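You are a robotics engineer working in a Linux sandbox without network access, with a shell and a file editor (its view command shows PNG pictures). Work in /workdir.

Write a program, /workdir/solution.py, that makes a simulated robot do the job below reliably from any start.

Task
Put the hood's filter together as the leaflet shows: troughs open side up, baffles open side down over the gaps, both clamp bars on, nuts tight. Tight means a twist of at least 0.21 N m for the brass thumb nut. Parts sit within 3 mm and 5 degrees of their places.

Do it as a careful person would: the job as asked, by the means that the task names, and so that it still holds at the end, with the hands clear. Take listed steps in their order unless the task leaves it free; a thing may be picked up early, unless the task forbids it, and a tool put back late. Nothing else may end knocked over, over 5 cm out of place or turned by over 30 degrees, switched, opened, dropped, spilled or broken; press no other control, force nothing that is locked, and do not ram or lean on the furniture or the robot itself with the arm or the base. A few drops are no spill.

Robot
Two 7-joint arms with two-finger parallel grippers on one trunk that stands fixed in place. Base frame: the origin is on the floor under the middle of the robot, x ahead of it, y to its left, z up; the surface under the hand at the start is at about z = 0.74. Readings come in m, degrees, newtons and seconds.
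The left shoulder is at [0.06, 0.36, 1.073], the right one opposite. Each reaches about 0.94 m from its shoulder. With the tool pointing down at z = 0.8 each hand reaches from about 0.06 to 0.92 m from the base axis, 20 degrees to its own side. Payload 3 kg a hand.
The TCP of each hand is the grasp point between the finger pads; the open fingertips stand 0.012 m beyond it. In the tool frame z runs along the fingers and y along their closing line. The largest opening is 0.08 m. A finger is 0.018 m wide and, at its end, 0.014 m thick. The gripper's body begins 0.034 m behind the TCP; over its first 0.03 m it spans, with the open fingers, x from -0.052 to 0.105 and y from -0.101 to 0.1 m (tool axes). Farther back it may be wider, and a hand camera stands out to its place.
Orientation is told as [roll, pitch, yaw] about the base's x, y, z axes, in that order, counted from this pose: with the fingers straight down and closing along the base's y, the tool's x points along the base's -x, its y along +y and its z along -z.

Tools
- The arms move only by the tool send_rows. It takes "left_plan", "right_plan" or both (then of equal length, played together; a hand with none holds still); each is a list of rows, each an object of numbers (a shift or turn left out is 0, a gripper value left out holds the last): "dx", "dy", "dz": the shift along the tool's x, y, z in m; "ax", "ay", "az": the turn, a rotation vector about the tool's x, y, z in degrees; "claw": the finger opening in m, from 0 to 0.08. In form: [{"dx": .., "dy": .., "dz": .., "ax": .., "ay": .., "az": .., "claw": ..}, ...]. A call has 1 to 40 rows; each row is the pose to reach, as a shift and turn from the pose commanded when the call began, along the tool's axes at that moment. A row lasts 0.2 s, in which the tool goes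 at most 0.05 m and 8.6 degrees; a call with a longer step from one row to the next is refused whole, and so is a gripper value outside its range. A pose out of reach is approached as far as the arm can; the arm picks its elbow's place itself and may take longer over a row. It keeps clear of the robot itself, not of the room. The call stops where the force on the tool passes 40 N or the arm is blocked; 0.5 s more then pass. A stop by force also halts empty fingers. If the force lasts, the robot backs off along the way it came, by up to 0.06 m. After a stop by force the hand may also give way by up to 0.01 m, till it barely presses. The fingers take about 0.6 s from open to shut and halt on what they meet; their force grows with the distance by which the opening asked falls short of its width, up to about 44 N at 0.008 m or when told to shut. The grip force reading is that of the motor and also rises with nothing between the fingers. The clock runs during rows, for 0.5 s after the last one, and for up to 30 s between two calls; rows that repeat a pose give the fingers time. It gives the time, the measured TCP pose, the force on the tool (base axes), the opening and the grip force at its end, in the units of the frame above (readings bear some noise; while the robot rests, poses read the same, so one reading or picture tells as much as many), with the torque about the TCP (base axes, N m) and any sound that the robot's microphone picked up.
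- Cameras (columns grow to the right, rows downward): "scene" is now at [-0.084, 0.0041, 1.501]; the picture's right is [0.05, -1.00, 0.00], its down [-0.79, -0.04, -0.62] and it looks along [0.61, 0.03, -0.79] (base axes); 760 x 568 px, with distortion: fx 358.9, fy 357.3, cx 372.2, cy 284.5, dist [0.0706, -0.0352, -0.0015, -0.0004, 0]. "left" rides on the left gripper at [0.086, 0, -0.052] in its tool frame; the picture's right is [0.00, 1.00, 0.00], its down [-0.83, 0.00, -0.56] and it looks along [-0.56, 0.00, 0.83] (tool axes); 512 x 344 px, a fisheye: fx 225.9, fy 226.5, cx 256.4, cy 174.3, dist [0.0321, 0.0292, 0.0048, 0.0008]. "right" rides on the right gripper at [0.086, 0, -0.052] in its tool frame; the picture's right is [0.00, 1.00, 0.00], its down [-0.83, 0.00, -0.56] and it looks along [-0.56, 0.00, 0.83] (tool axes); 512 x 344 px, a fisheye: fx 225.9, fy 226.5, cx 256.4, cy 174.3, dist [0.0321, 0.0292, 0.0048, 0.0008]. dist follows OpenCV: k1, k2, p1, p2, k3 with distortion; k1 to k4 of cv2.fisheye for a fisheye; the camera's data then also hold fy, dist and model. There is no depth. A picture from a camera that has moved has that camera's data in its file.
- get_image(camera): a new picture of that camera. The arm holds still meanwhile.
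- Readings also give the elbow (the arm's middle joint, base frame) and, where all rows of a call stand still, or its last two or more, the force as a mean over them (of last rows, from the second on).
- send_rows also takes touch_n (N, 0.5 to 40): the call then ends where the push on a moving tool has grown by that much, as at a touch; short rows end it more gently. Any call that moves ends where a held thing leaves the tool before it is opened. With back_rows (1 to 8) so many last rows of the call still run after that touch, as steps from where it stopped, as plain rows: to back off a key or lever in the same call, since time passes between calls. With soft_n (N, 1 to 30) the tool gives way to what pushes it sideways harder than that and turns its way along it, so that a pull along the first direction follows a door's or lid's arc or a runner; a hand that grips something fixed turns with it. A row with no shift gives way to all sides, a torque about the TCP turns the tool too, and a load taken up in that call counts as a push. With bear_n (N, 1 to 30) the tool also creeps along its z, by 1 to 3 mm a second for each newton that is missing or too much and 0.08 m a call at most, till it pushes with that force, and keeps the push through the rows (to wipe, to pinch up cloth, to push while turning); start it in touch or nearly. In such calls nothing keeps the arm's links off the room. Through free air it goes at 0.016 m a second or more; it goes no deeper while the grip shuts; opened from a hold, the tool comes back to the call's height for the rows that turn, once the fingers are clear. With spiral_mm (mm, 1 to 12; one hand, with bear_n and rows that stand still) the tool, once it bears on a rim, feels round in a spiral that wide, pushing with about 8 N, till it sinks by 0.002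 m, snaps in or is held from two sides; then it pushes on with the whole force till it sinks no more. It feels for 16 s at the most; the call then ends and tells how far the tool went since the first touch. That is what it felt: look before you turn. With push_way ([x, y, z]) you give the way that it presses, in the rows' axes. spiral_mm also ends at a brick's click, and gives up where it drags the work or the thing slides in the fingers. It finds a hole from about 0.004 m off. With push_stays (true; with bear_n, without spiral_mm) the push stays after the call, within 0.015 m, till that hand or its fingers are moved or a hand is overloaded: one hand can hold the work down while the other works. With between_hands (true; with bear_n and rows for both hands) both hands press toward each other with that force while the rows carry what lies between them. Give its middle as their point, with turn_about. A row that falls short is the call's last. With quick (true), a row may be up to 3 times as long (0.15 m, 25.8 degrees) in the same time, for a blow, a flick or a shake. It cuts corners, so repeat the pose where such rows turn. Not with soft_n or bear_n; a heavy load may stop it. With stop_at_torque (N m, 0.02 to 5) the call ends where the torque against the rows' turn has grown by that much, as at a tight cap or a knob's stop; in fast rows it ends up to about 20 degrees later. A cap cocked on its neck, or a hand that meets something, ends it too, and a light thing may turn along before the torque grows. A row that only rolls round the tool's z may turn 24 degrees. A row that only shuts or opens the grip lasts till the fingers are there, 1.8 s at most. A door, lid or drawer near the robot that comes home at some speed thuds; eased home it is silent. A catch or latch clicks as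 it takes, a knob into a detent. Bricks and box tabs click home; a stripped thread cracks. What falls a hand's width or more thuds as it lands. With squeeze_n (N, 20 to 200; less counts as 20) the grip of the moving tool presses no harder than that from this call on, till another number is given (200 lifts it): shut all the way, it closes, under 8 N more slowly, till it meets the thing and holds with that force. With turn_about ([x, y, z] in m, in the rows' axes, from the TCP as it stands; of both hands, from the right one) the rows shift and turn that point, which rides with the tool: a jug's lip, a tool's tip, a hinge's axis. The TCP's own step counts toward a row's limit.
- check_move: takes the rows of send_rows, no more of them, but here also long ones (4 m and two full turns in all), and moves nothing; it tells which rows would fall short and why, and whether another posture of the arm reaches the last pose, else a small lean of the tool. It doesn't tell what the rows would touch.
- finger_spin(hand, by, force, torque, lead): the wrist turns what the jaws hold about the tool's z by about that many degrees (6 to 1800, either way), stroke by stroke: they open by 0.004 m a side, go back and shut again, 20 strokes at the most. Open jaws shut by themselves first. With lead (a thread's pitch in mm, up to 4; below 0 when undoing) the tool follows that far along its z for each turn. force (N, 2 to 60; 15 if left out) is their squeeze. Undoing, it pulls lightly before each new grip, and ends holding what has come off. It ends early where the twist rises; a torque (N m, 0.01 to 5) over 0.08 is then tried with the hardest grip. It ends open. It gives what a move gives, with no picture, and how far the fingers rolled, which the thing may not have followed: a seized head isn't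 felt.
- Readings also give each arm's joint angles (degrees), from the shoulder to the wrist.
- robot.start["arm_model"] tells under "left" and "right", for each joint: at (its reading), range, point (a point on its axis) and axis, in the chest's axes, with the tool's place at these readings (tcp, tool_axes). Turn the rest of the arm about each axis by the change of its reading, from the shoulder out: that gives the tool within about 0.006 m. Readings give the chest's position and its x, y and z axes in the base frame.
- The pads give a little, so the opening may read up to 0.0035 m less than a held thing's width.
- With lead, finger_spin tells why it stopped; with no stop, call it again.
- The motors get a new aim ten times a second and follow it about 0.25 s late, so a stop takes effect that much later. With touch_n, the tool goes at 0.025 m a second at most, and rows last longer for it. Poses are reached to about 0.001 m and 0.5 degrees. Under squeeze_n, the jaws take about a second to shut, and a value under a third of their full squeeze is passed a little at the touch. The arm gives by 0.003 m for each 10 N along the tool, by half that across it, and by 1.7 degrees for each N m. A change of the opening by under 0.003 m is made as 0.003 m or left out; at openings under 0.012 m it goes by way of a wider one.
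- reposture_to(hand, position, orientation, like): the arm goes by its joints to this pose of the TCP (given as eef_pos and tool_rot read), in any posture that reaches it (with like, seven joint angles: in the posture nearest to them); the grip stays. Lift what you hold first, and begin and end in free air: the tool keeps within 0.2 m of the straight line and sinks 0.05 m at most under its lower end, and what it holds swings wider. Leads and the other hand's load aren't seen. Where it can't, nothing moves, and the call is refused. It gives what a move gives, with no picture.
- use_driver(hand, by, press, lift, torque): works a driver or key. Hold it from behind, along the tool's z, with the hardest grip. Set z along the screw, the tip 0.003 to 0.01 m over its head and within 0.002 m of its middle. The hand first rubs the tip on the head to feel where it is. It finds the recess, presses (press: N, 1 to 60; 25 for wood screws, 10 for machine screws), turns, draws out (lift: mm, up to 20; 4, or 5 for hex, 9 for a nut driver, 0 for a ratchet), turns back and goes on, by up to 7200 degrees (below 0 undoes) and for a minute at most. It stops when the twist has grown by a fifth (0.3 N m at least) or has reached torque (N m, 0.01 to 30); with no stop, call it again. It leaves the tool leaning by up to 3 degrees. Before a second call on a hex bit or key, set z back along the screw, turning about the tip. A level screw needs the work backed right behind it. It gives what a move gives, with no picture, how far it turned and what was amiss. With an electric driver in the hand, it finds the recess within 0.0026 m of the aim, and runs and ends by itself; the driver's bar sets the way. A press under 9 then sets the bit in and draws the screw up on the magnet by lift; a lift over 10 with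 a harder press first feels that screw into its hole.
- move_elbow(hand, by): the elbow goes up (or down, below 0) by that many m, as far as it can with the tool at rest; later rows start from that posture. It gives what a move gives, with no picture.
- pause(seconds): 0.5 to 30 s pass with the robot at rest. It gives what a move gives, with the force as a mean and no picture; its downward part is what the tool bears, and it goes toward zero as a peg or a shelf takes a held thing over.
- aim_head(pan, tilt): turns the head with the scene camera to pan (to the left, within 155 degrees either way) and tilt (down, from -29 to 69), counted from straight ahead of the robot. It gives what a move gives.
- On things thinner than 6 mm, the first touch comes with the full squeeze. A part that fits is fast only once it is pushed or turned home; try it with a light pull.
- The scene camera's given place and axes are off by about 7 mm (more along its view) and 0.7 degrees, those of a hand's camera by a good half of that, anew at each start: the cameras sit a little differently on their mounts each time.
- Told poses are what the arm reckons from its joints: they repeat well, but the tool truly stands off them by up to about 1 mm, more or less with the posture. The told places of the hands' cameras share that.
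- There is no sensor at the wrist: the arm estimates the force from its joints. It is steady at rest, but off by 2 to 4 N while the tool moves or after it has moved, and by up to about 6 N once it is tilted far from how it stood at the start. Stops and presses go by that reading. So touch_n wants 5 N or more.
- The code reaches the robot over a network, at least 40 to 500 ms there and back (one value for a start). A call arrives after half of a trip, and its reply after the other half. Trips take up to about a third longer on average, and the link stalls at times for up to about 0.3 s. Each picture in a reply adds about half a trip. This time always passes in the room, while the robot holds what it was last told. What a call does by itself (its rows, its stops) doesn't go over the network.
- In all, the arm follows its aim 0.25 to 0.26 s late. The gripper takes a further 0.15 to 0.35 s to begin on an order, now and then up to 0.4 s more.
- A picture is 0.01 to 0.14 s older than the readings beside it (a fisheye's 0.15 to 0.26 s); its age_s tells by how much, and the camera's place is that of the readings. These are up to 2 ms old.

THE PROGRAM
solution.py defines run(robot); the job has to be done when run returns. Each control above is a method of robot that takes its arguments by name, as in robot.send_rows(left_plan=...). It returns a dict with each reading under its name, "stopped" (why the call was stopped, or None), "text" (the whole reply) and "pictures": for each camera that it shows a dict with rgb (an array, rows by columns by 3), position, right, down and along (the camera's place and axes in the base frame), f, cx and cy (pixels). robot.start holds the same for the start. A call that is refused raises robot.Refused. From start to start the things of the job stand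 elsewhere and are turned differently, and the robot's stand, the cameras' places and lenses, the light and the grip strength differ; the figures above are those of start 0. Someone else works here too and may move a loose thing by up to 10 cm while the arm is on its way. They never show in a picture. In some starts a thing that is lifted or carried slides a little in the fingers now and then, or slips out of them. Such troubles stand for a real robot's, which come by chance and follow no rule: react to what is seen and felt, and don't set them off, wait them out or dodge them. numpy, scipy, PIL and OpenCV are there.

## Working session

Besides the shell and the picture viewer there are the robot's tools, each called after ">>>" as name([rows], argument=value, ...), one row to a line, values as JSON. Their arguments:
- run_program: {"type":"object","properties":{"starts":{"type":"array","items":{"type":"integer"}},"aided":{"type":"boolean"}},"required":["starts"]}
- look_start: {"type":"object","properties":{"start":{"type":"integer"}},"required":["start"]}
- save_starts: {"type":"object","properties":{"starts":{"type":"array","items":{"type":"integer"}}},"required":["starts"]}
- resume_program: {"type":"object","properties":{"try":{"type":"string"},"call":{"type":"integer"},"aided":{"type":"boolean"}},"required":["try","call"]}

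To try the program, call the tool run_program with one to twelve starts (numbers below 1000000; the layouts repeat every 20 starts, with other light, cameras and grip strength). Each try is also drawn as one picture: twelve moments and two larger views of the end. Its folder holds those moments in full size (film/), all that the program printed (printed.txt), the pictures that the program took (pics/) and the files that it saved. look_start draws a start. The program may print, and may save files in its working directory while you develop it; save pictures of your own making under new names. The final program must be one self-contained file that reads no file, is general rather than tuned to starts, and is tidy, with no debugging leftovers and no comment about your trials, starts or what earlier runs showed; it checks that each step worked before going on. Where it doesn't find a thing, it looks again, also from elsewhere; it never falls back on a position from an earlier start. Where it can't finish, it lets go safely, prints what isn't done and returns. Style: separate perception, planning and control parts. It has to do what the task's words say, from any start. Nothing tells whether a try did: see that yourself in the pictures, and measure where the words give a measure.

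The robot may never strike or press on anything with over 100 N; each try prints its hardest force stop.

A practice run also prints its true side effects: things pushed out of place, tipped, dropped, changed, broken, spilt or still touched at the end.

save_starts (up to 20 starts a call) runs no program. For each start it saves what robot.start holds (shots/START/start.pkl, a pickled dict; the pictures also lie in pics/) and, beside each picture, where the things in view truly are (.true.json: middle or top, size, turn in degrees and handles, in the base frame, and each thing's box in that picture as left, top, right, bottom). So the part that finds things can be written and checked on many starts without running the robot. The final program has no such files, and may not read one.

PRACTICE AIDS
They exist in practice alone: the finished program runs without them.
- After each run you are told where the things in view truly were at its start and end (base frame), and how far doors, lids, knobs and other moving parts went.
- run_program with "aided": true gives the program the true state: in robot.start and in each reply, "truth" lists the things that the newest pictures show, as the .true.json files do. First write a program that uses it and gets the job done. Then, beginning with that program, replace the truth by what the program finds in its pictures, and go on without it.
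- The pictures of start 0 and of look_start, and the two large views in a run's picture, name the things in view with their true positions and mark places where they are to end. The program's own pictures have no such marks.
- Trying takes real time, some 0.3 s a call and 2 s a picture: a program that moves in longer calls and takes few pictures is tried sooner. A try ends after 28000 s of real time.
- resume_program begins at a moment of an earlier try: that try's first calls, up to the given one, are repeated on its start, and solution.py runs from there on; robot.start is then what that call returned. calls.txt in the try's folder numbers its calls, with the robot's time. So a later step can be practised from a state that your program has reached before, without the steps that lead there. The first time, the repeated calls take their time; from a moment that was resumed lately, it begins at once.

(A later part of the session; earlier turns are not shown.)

View /workdir/tmp/m1.png

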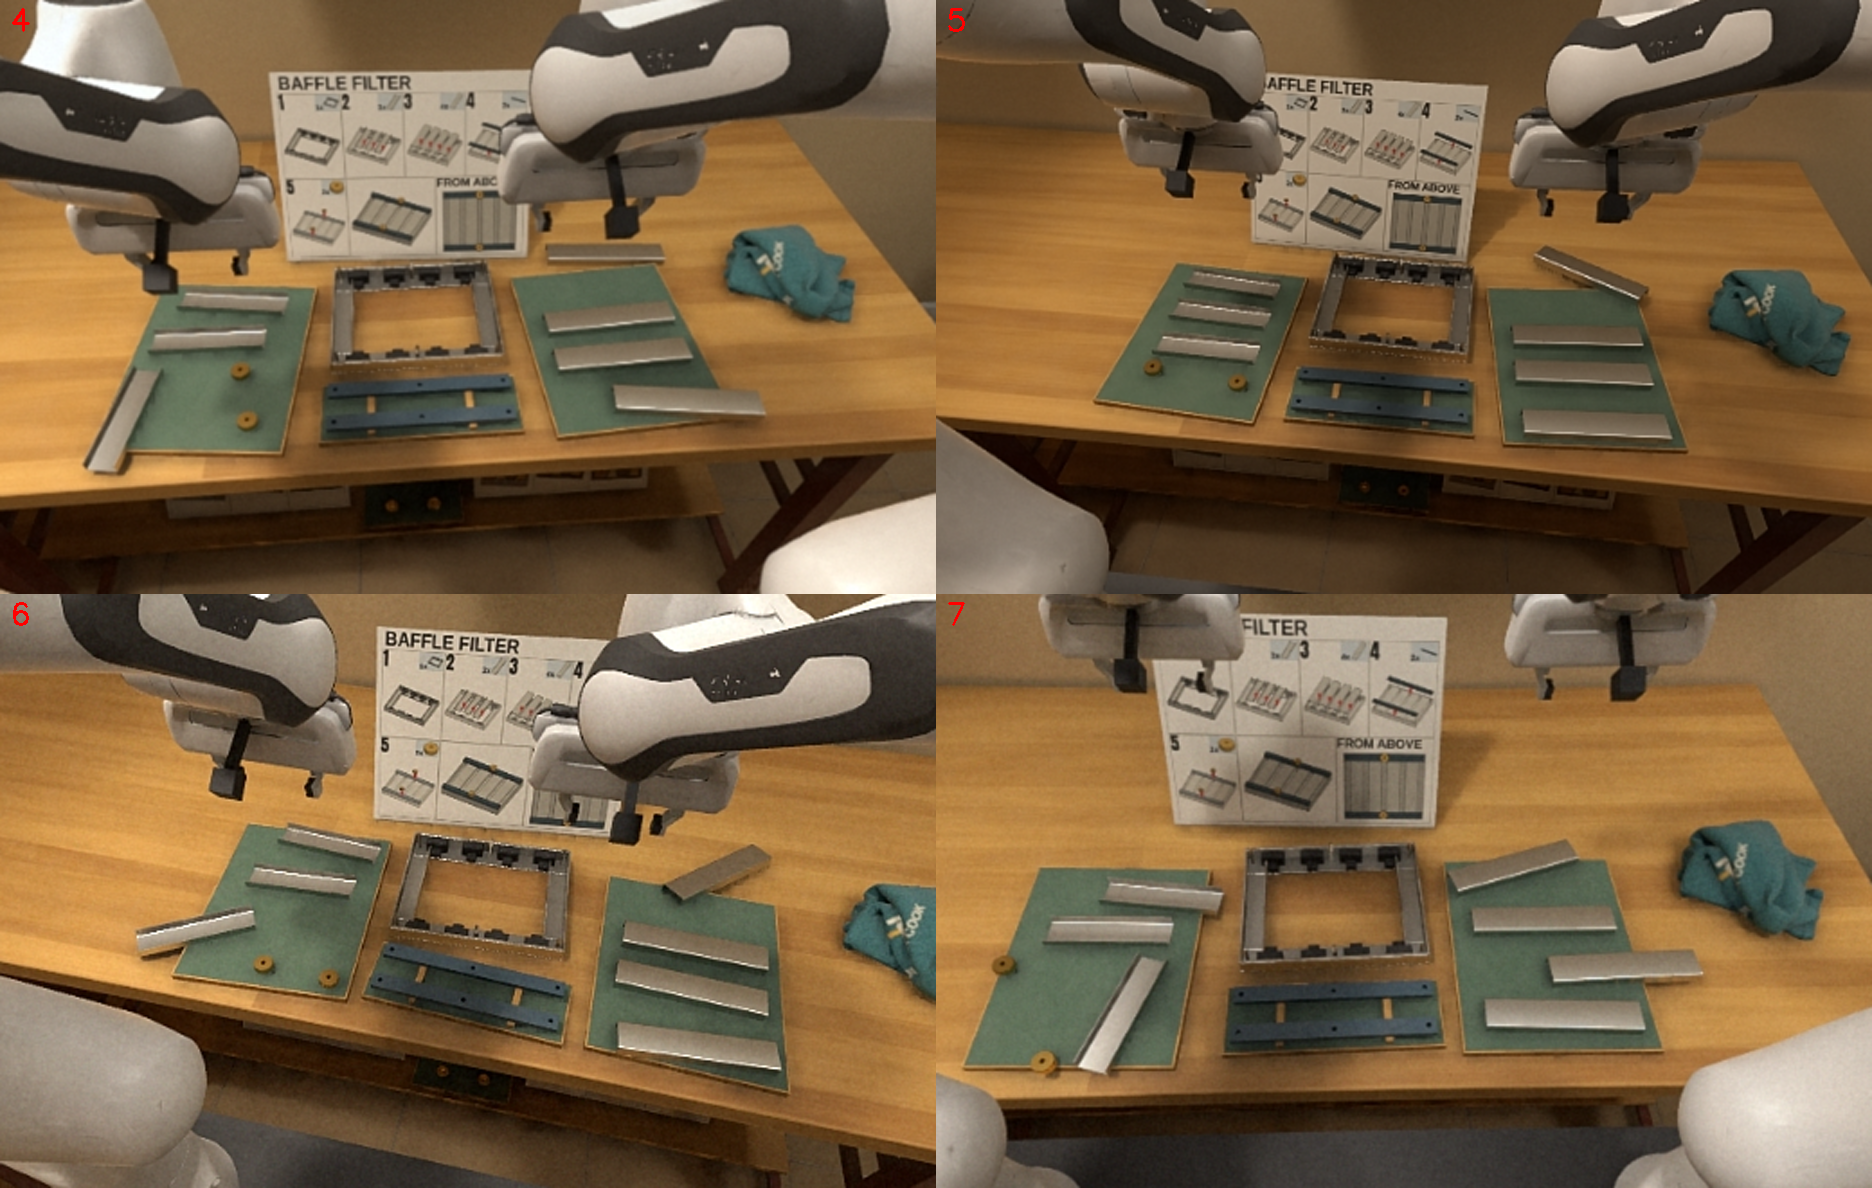

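View /workdir/tmp/m2.png

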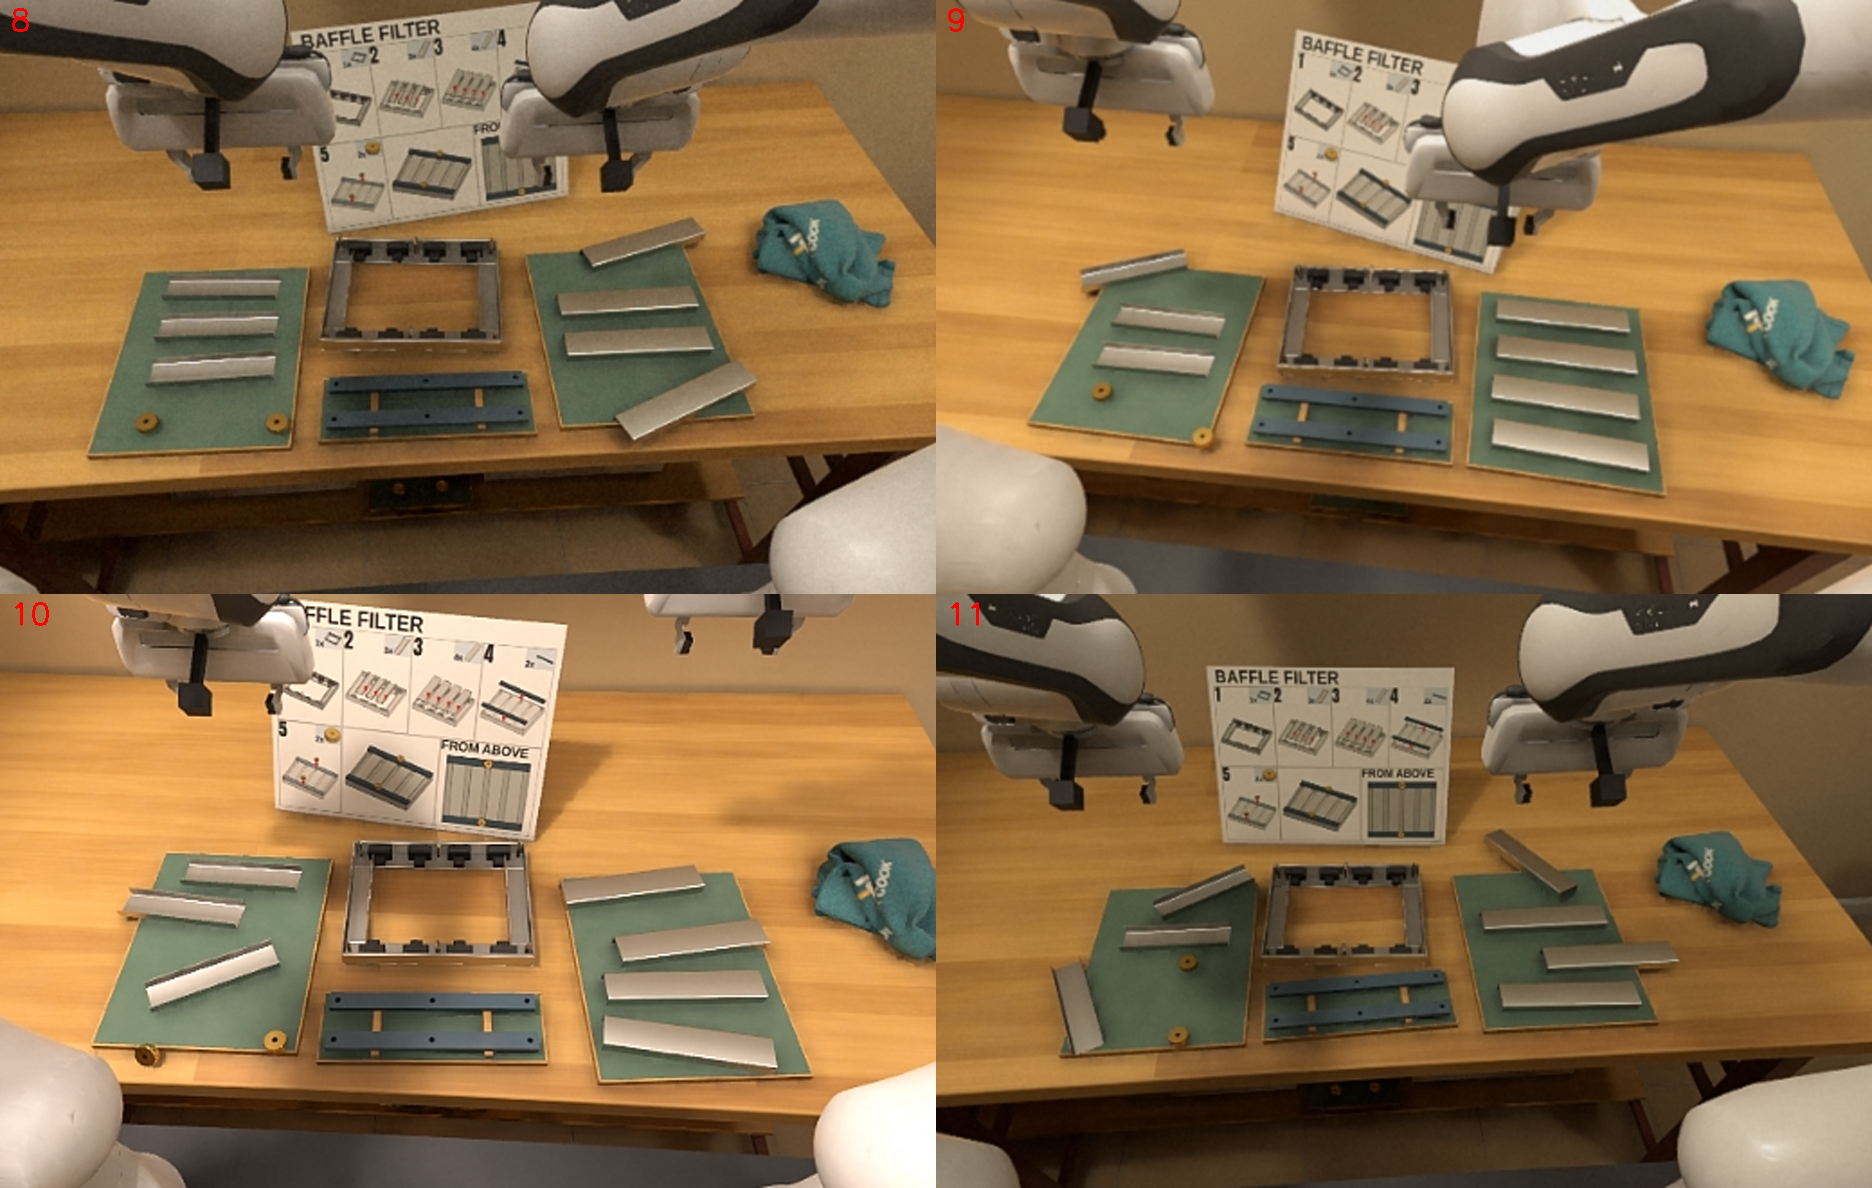

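View /workdir/tmp/m3.png

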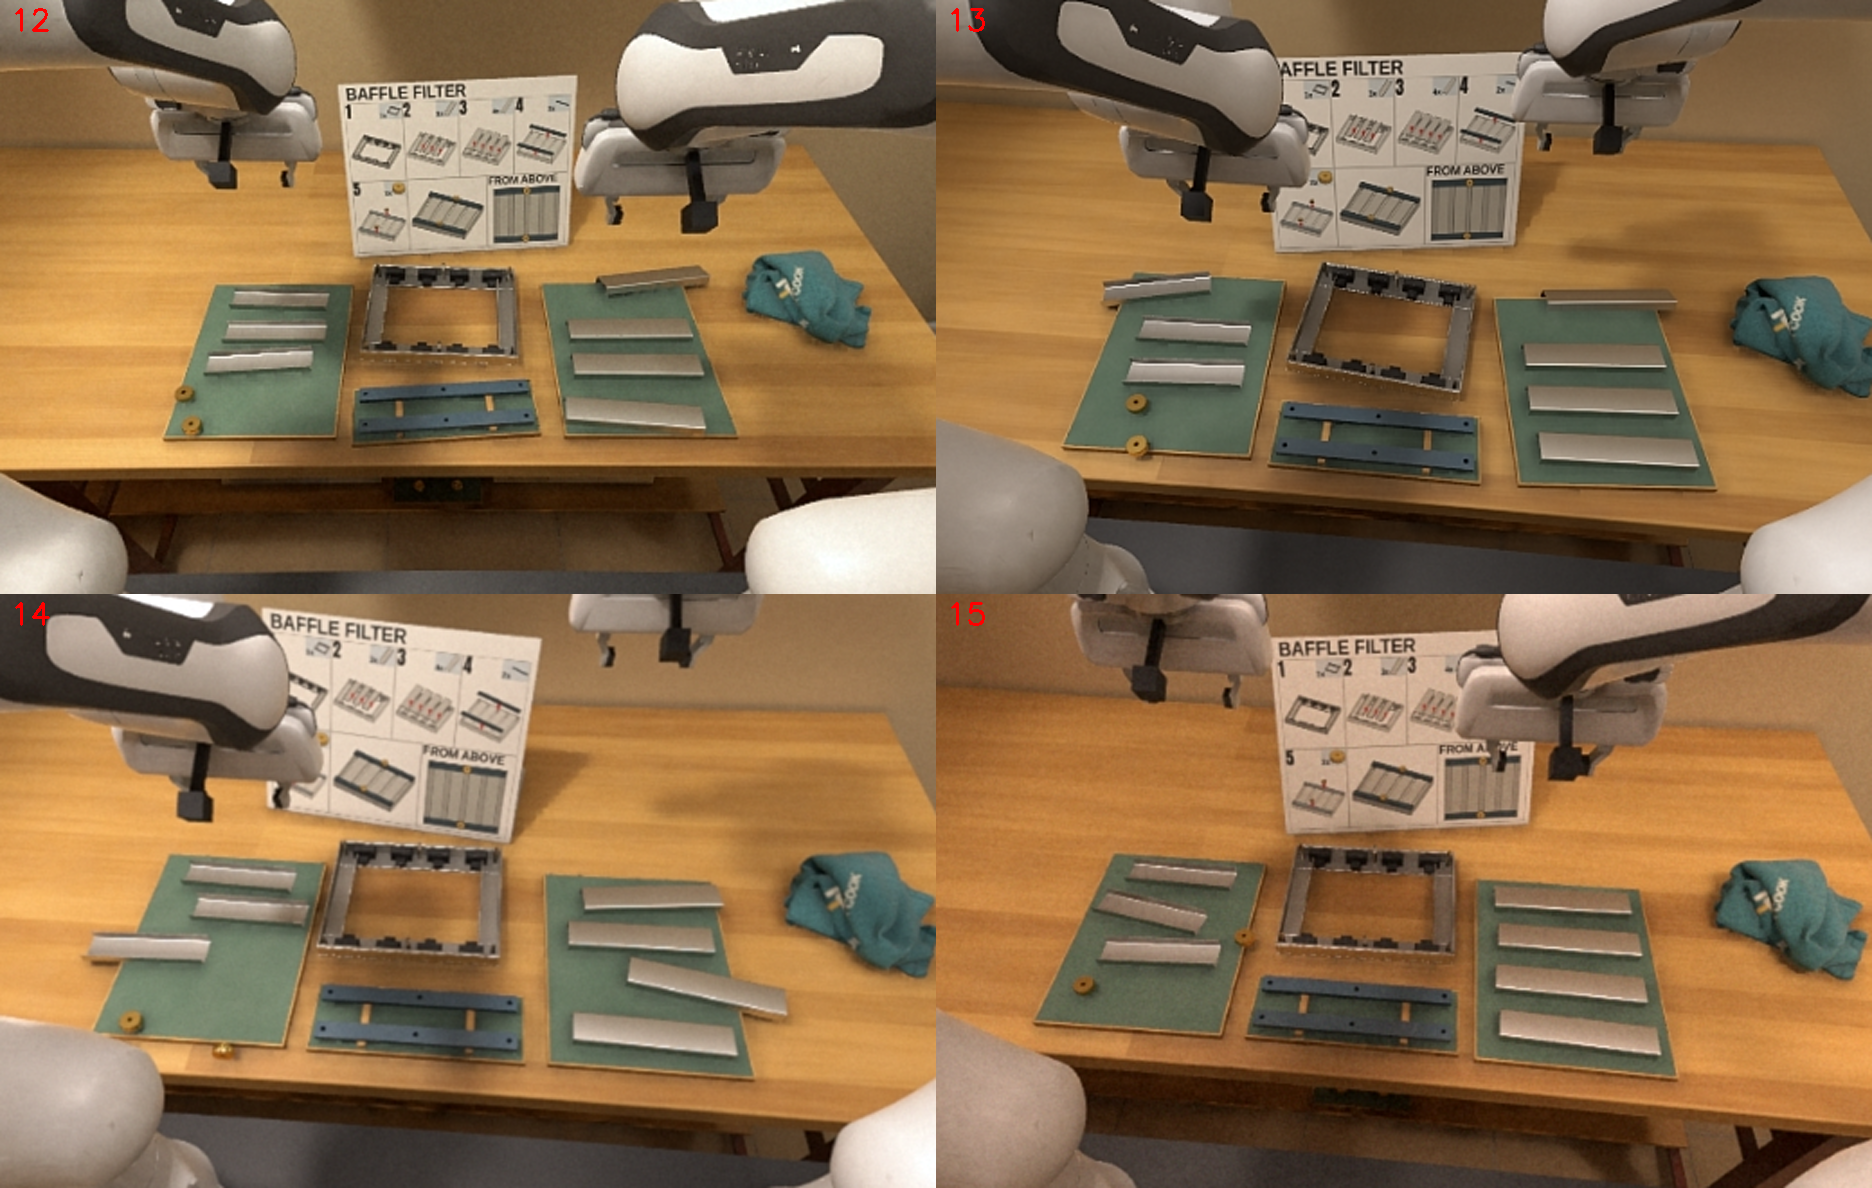

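View /workdir/tmp/m4.png

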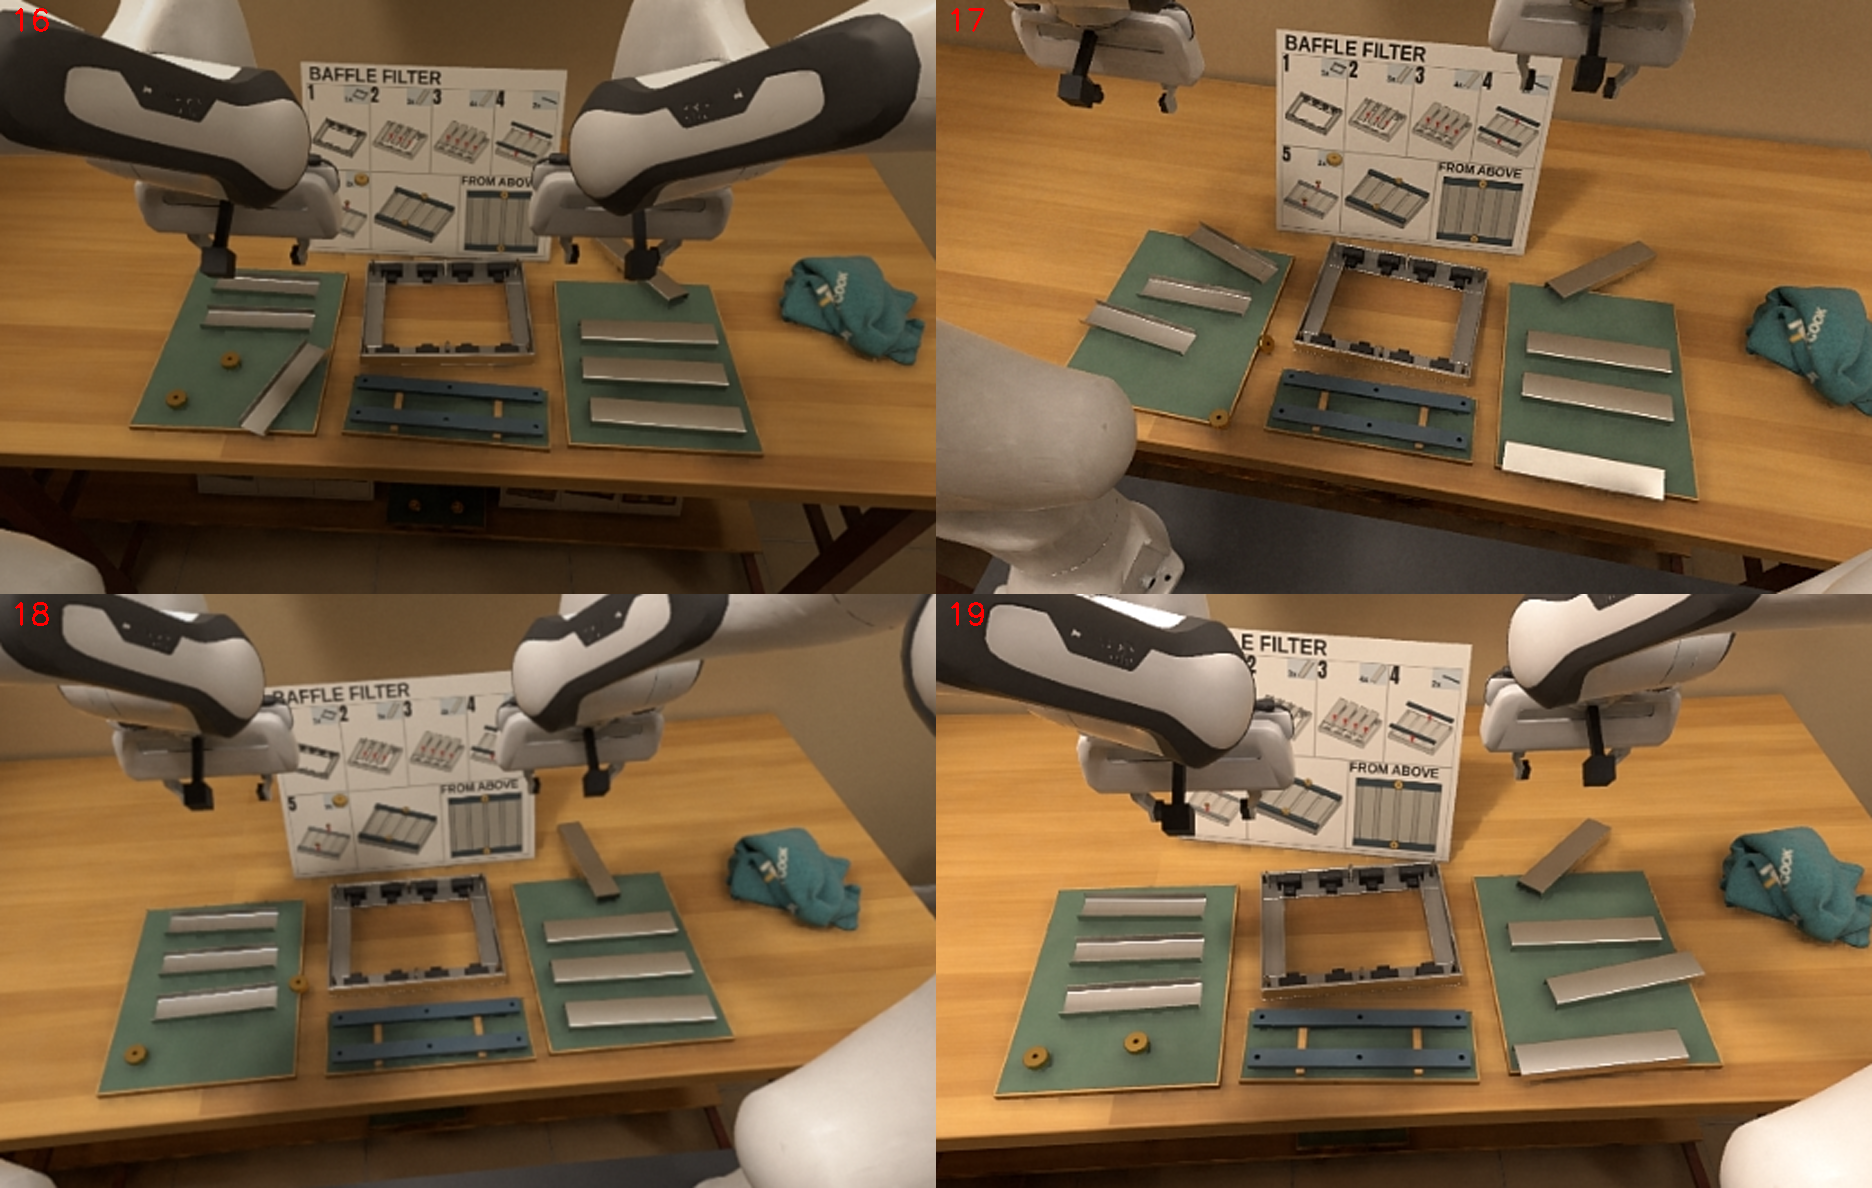

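```bash
cd /workdir; mkdir -p dev; cat > dev/base.py <<'EOF'
import math, pickle
import numpy as np, cv2
from scipy.spatial.transform import Rotation as Rot
R0=np.diag([-1.,1,-1])
def rpy(r=0,p=0,y=0): return Rot.from_euler('xyz',[r,p,y],degrees=True).as_matrix()@R0
class Arm:
    def __init__(s,robot,side):
        s.robot=robot; s.side=side; s.sync(robot.start)
    def sync(s,r):
        s.last=r; s.p=np.array(r[s.side+'_eef_pos']); s.R=rpy(*r[s.side+'_tool_rot'])
    def rows(s,p,R,claw=None,step=0.04,astep=7.5):
        d=s.R.T@(np.array(p)-s.p); rv=Rot.from_matrix(s.R.T@R).as_rotvec(degrees=True)
        n=max(1,int(math.ceil(max(np.linalg.norm(d)/step,np.linalg.norm(rv)/astep))))
        out=[]
        for i in range(1,n+1):
            k=i/n; row=dict(zip(['dx','dy','dz','ax','ay','az'],map(float,list(d*k)+list(rv*k))))
            if claw is not None: row['claw']=claw
            out.append(row)
        return out
    def go(s,p,R=None,claw=None,step=0.04,hold=0,**kw):
        R=s.R if R is None else R
        rows=s.rows(p,R,claw,step); rows+= [rows[-1]]*hold
        r=s.robot.send_rows(**{s.side+'_plan':rows},**kw)
        s.last=r
        if r['stopped']: print('STOP',r['stopped']); s.sync(r)
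        else: s.p=np.array(p,float); s.R=R
        return r
    def info(s,tag=''):
        r=s.last; k=s.side
        print(tag,'t',r['t'],r[k+'_eef_pos'],r[k+'_tool_rot'],'F',r[k+'_ft_force'],'T',r[k+'_torque'],'w',r[k+'_width'],r[k+'_grip_force'],'q',r[k+'_joint angles'])
EOF
cat > dev/ex1.py <<'EOF'
def run(robot):
    L=Arm(robot,'left'); Rr=Arm(robot,'right')
    shots=[]
    def snap(a,tag):
        r=robot.get_image(camera=a.side); shots.append((tag,a.side,r)); a.info(tag); return r
    r=Rr.go([0.45,-0.35,1.0]); print(r['text']); print(r.keys(), r['pictures'].keys())
    c=np.array([0.543,0.028,0.76])
    L.go([0.5,0.03,1.0],rpy(0,-25,0)); r=snap(L,'leaflet'); print(r['text']); print(r.keys())
    L.go([0.62,0.08,0.93],rpy(0,-30,0)); snap(L,'leaflet2')
    L.go([0.62,-0.03,0.93],rpy(0,-30,0)); snap(L,'leaflet3')
    L.go([0.543,0.028,0.90],rpy(0,25,5)); snap(L,'frame top')
    L.go([0.543,0.028,0.84],rpy(0,0,5)); snap(L,'frame')
    L.go([0.62,0.028,0.81],rpy(0,0,5)); snap(L,'far stud')
    L.go([0.62,0.10,0.81],rpy(0,0,5)); snap(L,'far left')
    L.go([0.58,0.10,0.80],rpy(0,-15,5)); snap(L,'far left low')
    L.go([0.58,0.03,0.80],rpy(0,-15,5)); snap(L,'far mid low')
    L.go([0.47,0.028,0.81],rpy(0,0,5)); snap(L,'near stud')
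    L.go([0.47,0.1,0.81],rpy(0,0,5)); snap(L,'near left')
    L.go([0.47,0.03,0.81],rpy(0,0,-85)); snap(L,'near side')
    L.go([0.47,-0.05,0.81],rpy(0,0,-85)); snap(L,'near side2')
    L.go([0.36,0.03,0.80],rpy(0,0,-85)); snap(L,'bars')
    L.go([0.36,0.15,0.80],rpy(0,0,-85)); snap(L,'bars end')
    L.go([0.33,0.03,0.80],rpy(0,0,0)); snap(L,'bars2')
    L.go([0.342,0.395,0.82],rpy(0,0,0)); 
    L.go([0.342,0.395,0.785],rpy(0,0,0)); snap(L,'nut')
    L.go([0.342,0.395,0.785],rpy(0,-20,0)); snap(L,'nut')
    L.go([0.418,0.324,0.81],rpy(0,0,-86)); snap(L,'trough')
    L.go([0.418,0.41,0.80],rpy(0,0,-86)); snap(L,'trough end')
    L.go([0.418,0.41,0.9],rpy(0,0,0));
    Rr.go([0.422,-0.267,0.81],rpy(0,0,90)); snap(Rr,'baffle')
    Rr.go([0.422,-0.37,0.80],rpy(0,0,90)); snap(Rr,'baffle end')
    Rr.go([0.422,-0.37,0.9],rpy(0,0,0))
    pickle.dump(shots,open('shots.pkl','wb'))
EOF
cat dev/base.py dev/ex1.py > solution.py
```

```text
(no output)
```

>>> run_program(starts=[0], aided=true)

```text
start 0: the program ran to its end; ended at 60 s after 48 calls; force stops 0; side effects: none; picture: runs/002_start0/film.png
truly, at the start (base frame, m): filter frame middle [0.543, 0.028, 0.761], turned -85.0 degrees; short steel trough middle [0.576, 0.304, 0.759], turned -6.0 degrees; short steel trough middle [0.495, 0.332, 0.759], turned 2.0 degrees; short steel trough middle [0.418, 0.324, 0.759], turned 4.0 degrees; long steel baffle middle [0.652, -0.33, 0.757], turned -52.0 degrees; long steel baffle middle [0.499, -0.27, 0.76], turned 1.0 degrees; long steel baffle middle [0.422, -0.267, 0.76], turned 0.0 degrees; long steel baffle middle [0.35, -0.29, 0.76], turned -178.0 degrees; blue clamp bar middle [0.317, 0.032, 0.764], turned -85.0 degrees; blue clamp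 bar middle [0.372, 0.037, 0.764], turned -85.0 degrees; brass thumb nut middle [0.334, 0.448, 0.759], turned -118.0 degrees; brass thumb nut middle [0.342, 0.395, 0.759], turned -71.0 degrees; filter leaflet middle [0.793, 0.013, 0.873], turned -96.0 degrees; trough board middle [0.457, 0.335, 0.746], turned -88.0 degrees; baffle board middle [0.461, -0.266, 0.746], turned -89.0 degrees; clamp bar board middle [0.344, 0.035, 0.75], turned -85.0 degrees
truly, at the end (base frame, m): filter frame middle [0.543, 0.028, 0.761], turned -85.0 degrees; short steel trough middle [0.576, 0.304, 0.759], turned -6.0 degrees; short steel trough middle [0.495, 0.332, 0.759], turned 2.0 degrees; short steel trough middle [0.418, 0.324, 0.759], turned 4.0 degrees; long steel baffle middle [0.652, -0.33, 0.757], turned -52.0 degrees; long steel baffle middle [0.499, -0.27, 0.76], turned 1.0 degrees; long steel baffle middle [0.422, -0.267, 0.76], turned 0.0 degrees; long steel baffle middle [0.35, -0.29, 0.76], turned -178.0 degrees; blue clamp bar middle [0.317, 0.032, 0.764], turned -85.0 degrees; blue clamp bar middle [0.372, 0.037, 0.764], turned -85.0 degrees; brass thumb nut middle [0.334, 0.448, 0.759], turned -118.0 degrees; brass thumb nut middle [0.342, 0.395, 0.759], turned -71.0 degrees; trough board middle [0.457, 0.335, 0.746], turned -88.0 degrees; baffle board middle [0.461, -0.266, 0.746], turned -89.0 degrees; teal t-shirt middle [0.595, -0.598, 0.762], its own corners (two of the hem, then the upper outer ends) [[0.618, -0.649, 0.743], [0.589, -0.594, 0.742], [0.657, -0.566, 0.741], [0.48, -0.642, 0.741]], the middle of its top edge [0.56, -0.553, 0.742], 22% lying open; clamp bar board middle [0.344, 0.035, 0.75], turned -85.0 degrees
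 5.1] F [0.9, 1.9, -0.1] T [-0.15, 0.06, -0.01] w 0.08 0.0 q [-0.1, 37.7, 25.5, 110.8, -25.7, 37.0, 46.6]
far left low t 19.2 [0.5802, 0.1008, 0.8007] [-0.1, -15.5, 5.1] F [-0.3, 1.1, 0.5] T [0.04, -0.27, -0.03] w 0.08 0.1 q [14.3, 30.5, 9.3, 124.7, -46.6, 16.0, 70.9]
far mid low t 20.6 [0.5801, 0.03, 0.7991] [0.3, -15.1, 5.0] F [-0.4, 4.6, 0.5] T [-0.35, -0.07, -0.23] w 0.08 0.2 q [20.0, 34.6, 11.3, 117.0, -43.5, 21.9, 73.4]
near stud t 22.2 [0.4701, 0.0291, 0.8097] [0.1, -0.4, 5.2] F [0.0, 2.1, -0.1] T [-0.24, -0.17, 0.17] w 0.08 0.0 q [8.9, 26.9, 27.4, 130.4, -27.3, 27.7, 63.4]
near left t 23.5 [0.4703, 0.1001, 0.8096] [-0.1, -0.2, 5.1] F [0.8, 1.4, -0.2] T [-0.18, -0.04, -0.13] w 0.08 0.1 q [1.5, 22.0, 27.2, 138.7, -25.7, 23.3, 55.9]
near side t 26.9 [0.4705, 0.0299, 0.8093] [-0.1, -0.2, -85.2] F [-0.6, 1.8, 0.6] T [-0.39, -0.05, -0.2] w 0.08 0.1 q [-7.5, 33.1, 42.9, 128.8, -42.5, 33.0, -17.3]
near side2 t 29.0 [0.4705, -0.0491, 0.8099] [0.1, 0.0, -85.0] F [-0.5, 1.8, 1.2] T [-0.35, -0.05, -0.09] w 0.08 0.0 q [2.5, 39.5, 41.9, 117.8, -42.8, 38.9, -12.0]
bars t 31.4 [0.3605, 0.0305, 0.8] [0.1, 0.0, -85.0] F [0.3, 2.8, 0.9] T [-0.33, -0.2, -0.11] w 0.08 0.1 q [-3.3, 25.2, 43.4, 143.7, -45.7, 24.2, -4.6]
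bars end t 33.0 [0.3603, 0.1508, 0.8005] [0.1, -0.2, -85.0] F [-0.6, 2.7, 1.5] T [-0.36, -0.28, -0.04] w 0.08 0.1 q [-21.0, 15.5, 45.1, 158.1, -45.8, 15.1, -17.2]
bars2 t 36.3 [0.3301, 0.0306, 0.8004] [-0.1, -0.1, 0.3] F [0.6, 2.5, 0.9] T [-0.19, -0.03, -0.2] w 0.08 0.1 q [13.6, 18.2, 30.9, 149.0, -31.7, 17.7, 74.0]
nut t 41.7 [0.3423, 0.3959, 0.7847] [-0.1, -0.1, 0.1] F [-0.5, 1.0, 0.6] T [-0.04, -0.18, 0.15] w 0.08 0.0 q [-95.6, -31.4, 112.6, 165.1, 87.1, 28.8, -66.1]
nut t 43.2 [0.3422, 0.3955, 0.7852] [0.1, -20.0, 0.2] F [-0.5, 1.8, 0.6] T [-0.21, -0.33, -0.24] w 0.08 0.1 q [-90.0, -35.7, 112.2, 167.5, 132.5, 30.7, -101.1]
trough t 46.6 [0.4186, 0.3245, 0.8103] [0.2, 0.3, -86.3] F [-0.5, 2.0, 0.5] T [-0.09, -0.1, -0.12] w 0.08 0.0 q [-83.8, -41.1, 105.9, 155.3, 76.5, 40.3, -131.9]
trough end t 48.2 [0.4179, 0.4107, 0.7998] [0.2, 0.1, -86.2] F [-1.1, 0.6, 1.9] T [-0.13, -0.32, -0.27] w 0.08 0.0 q [-100.0, -42.3, 108.9, 154.4, 79.3, 40.3, -147.2]
baffle t 54.6 [0.4217, -0.2668, 0.8103] [0.2, -0.2, 90.0] F [2.8, -0.5, -0.5] T [-0.02, 0.39, -0.06] w 0.08 0.0 q [16.8, 7.7, -1.9, 160.1, 2.3, 12.4, -77.3]
baffle end t 56.2 [0.4215, -0.3702, 0.8] [0.2, -0.3, 90.0] F [0.5, 2.2, -0.3] T [-0.24, 0.14, -0.08] w 0.08 0.1 q [3.4, 8.9, -3.8, 161.7, 5.3, 9.7, -95.6]
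```

```bash
cd /workdir; ls runs/002_start0 runs/002_start0/pics | head -60; head -c 3500 runs/002_start0/printed.txt; head -20 runs/002_start0/calls.txt
cat > dev/sheet.py <<'EOF'
import sys,pickle,cv2,numpy as np
def sheet(ims,path,cols=2,scale=1.8,tags=None):
    out=[]
    for i,im in enumerate(ims):
        im=cv2.resize(np.ascontiguousarray(im),None,fx=scale,fy=scale,interpolation=cv2.INTER_CUBIC)
        if tags: cv2.putText(im,str(tags[i]),(10,25),0,0.7,(255,0,0),2)
        out.append(im)
    h=max(o.shape[0] for o in out); w=max(o.shape[1] for o in out)
    out=[np.pad(o,((0,h-o.shape[0]),(0,w-o.shape[1]),(0,0))) for o in out]
    while len(out)%cols: out.append(np.zeros_like(out[0]))
    cv2.imwrite(path,np.vstack([np.hstack(out[i:i+cols]) for i in range(0,len(out),cols)])[...,::-1])
EOF
python3 -c "
import sys; sys.path.insert(0,'dev')
from sheet import *
sh=pickle.load(open('runs/002_start0/shots.pkl','rb'))
ims=[r['pictures'][s]['rgb'][::-1,::-1] for t,s,r in sh]; tags=[t for t,s,r in sh]
for g in range(0,len(ims),4): sheet(ims[g:g+4],f'tmp/e{g//4}.png',tags=tags[g:g+4])
"
```

```text
runs/002_start0:
calls.txt
film
film.png
pics
printed.txt
shots.pkl
solution.py

runs/002_start0/pics:
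000_left.json
000_left.png
000_right.json
000_right.png
000_scene.json
000_scene.png
003_left.json
003_left.png
006_left.json
006_left.png
008_left.json
008_left.png
011_left.json
011_left.png
013_left.json
013_left.png
015_left.json
015_left.png
018_left.json
018_left.png
020_left.json
020_left.png
022_left.json
022_left.png
024_left.json
024_left.png
027_left.json
027_left.png
029_left.json
029_left.png
032_left.json
032_left.png
034_left.json
034_left.png
036_left.json
036_left.png
039_left.json
039_left.png
043_left.json
043_left.png
045_left.json
045_left.png
047_left.json
047_left.png
050_left.json
050_left.png
054_right.json
054_right.png
056_right.json
056_right.png
t: 2.1
left_eef_pos: [0.5339, 0.2653, 1.0336]
left_tool_rot: [0.0, 0.0, 0.0]
left_ft_force: [0.1, 2.2, 0.2]
left_torque: [-0.32, 0.01, 0.07]
left_width: 0.08
left_grip_force: 0.0
left_joint angles: [6.7, -8.5, 4.5, 134.2, 0.8, 54.3, 10.7]
left_elbow: [0.094, 0.3501, 1.398]
right_eef_pos: [0.4498, -0.3491, 0.9995]
right_tool_rot: [0.1, -0.1, 0.0]
right_ft_force: [1.1, 0.2, -3.2]
right_torque: [-0.01, 0.23, -0.06]
right_width: 0.08
right_grip_force: 0.0
right_joint angles: [3.5, -22.1, -2.0, 153.2, -0.8, 48.7, 2.2]
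right_elbow: [0.018, -0.3651, 1.397]
right joints allow a turn about the tool's z of: [160.0, -250.0]
chest position: [0.0004, 0.0002, 1.073]
chest axes: [[1.0, -0.0001, -0.0002], [0.0001, 1.0, -0.0001], [0.0002, 0.0001, 1.0]]
head pan, tilt: [2.9, 52.0]
dict_keys(['stopped', 'text', 't', 'left_eef_pos', 'left_tool_rot', 'left_ft_force', 'left_torque', 'left_width', 'left_grip_force', 'left_joint angles', 'left_elbow', 'right_eef_pos', 'right_tool_rot', 'right_ft_force', 'right_torque', 'right_width', 'right_grip_force', 'right_joint angles', 'right_elbow', "right joints allow a turn about the tool's z of", 'chest position', 'chest axes', 'head pan, tilt', 'truth', 'pictures']) dict_keys([])
leaflet t 4.9 [0.5007, 0.031, 0.9999] [0.0, -25.0, -0.1] F [-1.7, 0.4, -0.1] T [-0.08, -0.28, 0.09] w 0.08 0.0 q [13.0, -0.8, 24.9, 136.6, -32.9, 27.9, 65.0]
taken
dict_keys(['stopped', 'text', 'taken', 'truth', 'pictures'])
leaflet2 t 7.4 [0.6201, 0.0792, 0.9303] [0.0, -29.9, 0.1] F [-0.5, 3.1, -0.2] T [-0.38, -0.39, -0.32] w 0.08 0.1 q [10.6, 18.5, 14.5, 123.6, -57.7, 18.8, 75.5]
leaflet3 t 9.7 [0.6207, -0.0288, 0.9302] [-0.1, -29.9, 0.1] F [-0.3, 3.0, 0.8] T [-0.4, -0.27, -0.24] w 0.08 0.0 q [19.5, 26.7, 16.9, 110.5, -55.3, 28.6, 79.3]
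frame top t 12.4 [0.5432, 0.0287, 0.9006] [-0.3, 25.0, 5.0] F [1.1, 1.3, 1.1] T [-0.13, 0.2, 0.11] w 0.08 0.1 q [-2.6, 35.7, 37.9, 101.2, -6.0, 69.6, 41.6]
frame t 14.9 [0.5431, 0.0282, 0.839] [0.0, 0.0, 5.2] F [-0.6, 2.6, 0.5] T [-0.27, -0.05, 0.07] w 0.08 0.1 q [5.7, 30.4, 28.6, 118.5, -23.9, 36.7, 55.7]
far stud t 16.6 [0.6201, 0.0284, 0.8096] [0.0, 0.1, 5.2] F [-0.9, 0.9, 0.3] T [-0.2, -0.2, -0.17] w 0.08 0.0 q [7.8, 42.1, 24.6, 102.4, -25.1, 41.1, 51.3]
far left t 17.9 [0.6198, 0.0999, 0.8095] [-0.1, 0.0, 5.1] F [0.9, 1.9, -0.1] T [-0.15, 0.06, -0.01] w 0.08 0.0 q [-0.1, 37.7, 25.5, 110.8, -25.7, 37.0, 46.6]
far left low t 19.2 [0.5802, 0.1008, 0.8007] [-0.1, -15.5, 5.1] F [-0.3, 1.1, 0.5] T [0.04, -0.27, -0.03] w 0.08 0.1 q [14.3, 30.5, 9.3, 124.7, -46.6, 16.0, 70.9]
far mid low t 20.6 [0.5801, 0.03, 0.7991] [0.3, -15.1, 5.0] F [-0.4, 4.6, 0.5] T [-0.35, -0.07, -0.23] w 0.08 0.2 q [20.0, 34.6, 11.3, 117.0, -43.5, 21.9, 73.4]
near stud t 22.2 [0.4701, 0.0291, 0.8097] [0.1, -0.4, 5.2] F [0.0, 2.1, -0.1] T [-0.24, -0.17, 0.17] w 0.08 0.0 q [8.9, 26.9, 27.4, 130.4, -27.3, 27.7, 63.4]
near left t 23.5 [0.4703, 0.1001, 0.8096] [-0.1, -0.2, 5.1] F [0.8, 1.4, -0.2] T [-0.18, -0.04, -0.13] w 0.08 0.1 q [1.5, 22.0, 27.2, 138.7, -25.7, 23.3, 55.9]
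near side t 26.9 [0.4705, 0.0299, 0.8093] [-0.1, -0.2, -85.2] F [-0.6, 1.8, 0.6] T [-0.39, -0.05, -0.2] w 0.08 0.1 q [-7.5, 33.1, 42.9, 128.8, -42.5, 33.0, -17.3]
near side2 t 29.0 [0.4705, -0.0491, 0.8099] [0.1, 0.0, -85.0] F [-0.5, 1.8, 1.2] T [-0.35, -0.05, -0.09] w 0.08 0.0 q [2.5, 39.5, 41.9, 117.8, -42.8, 38.9, -12.0]
bars t 31.4 [0.3605, 0.0305, 0.8] [0.1, 0.0, -85.0] F [0.3, 2.8, 0.9] T [-0.33, -0.2, -0.11] w 0.08 0.1 q [-3.3, 25.2, 43.4, 143.7, -45.7, 24.2, -1 2.1 s send_rows
2 4.9 s send_rows
3 5.1 s get_image
4 7.4 s send_rows
5 7.6 s get_image
6 9.7 s send_rows
7 9.9 s get_image
8 12.4 s send_rows
9 12.5 s get_image
10 14.9 s send_rows
11 15.0 s get_image
12 16.6 s send_rows
13 16.7 s get_image
14 17.9 s send_rows
15 18.1 s get_image
16 19.2 s send_rows
17 19.4 s get_image
18 20.6 s send_rows
19 20.8 s get_image
20 22.2 s send_rows
```

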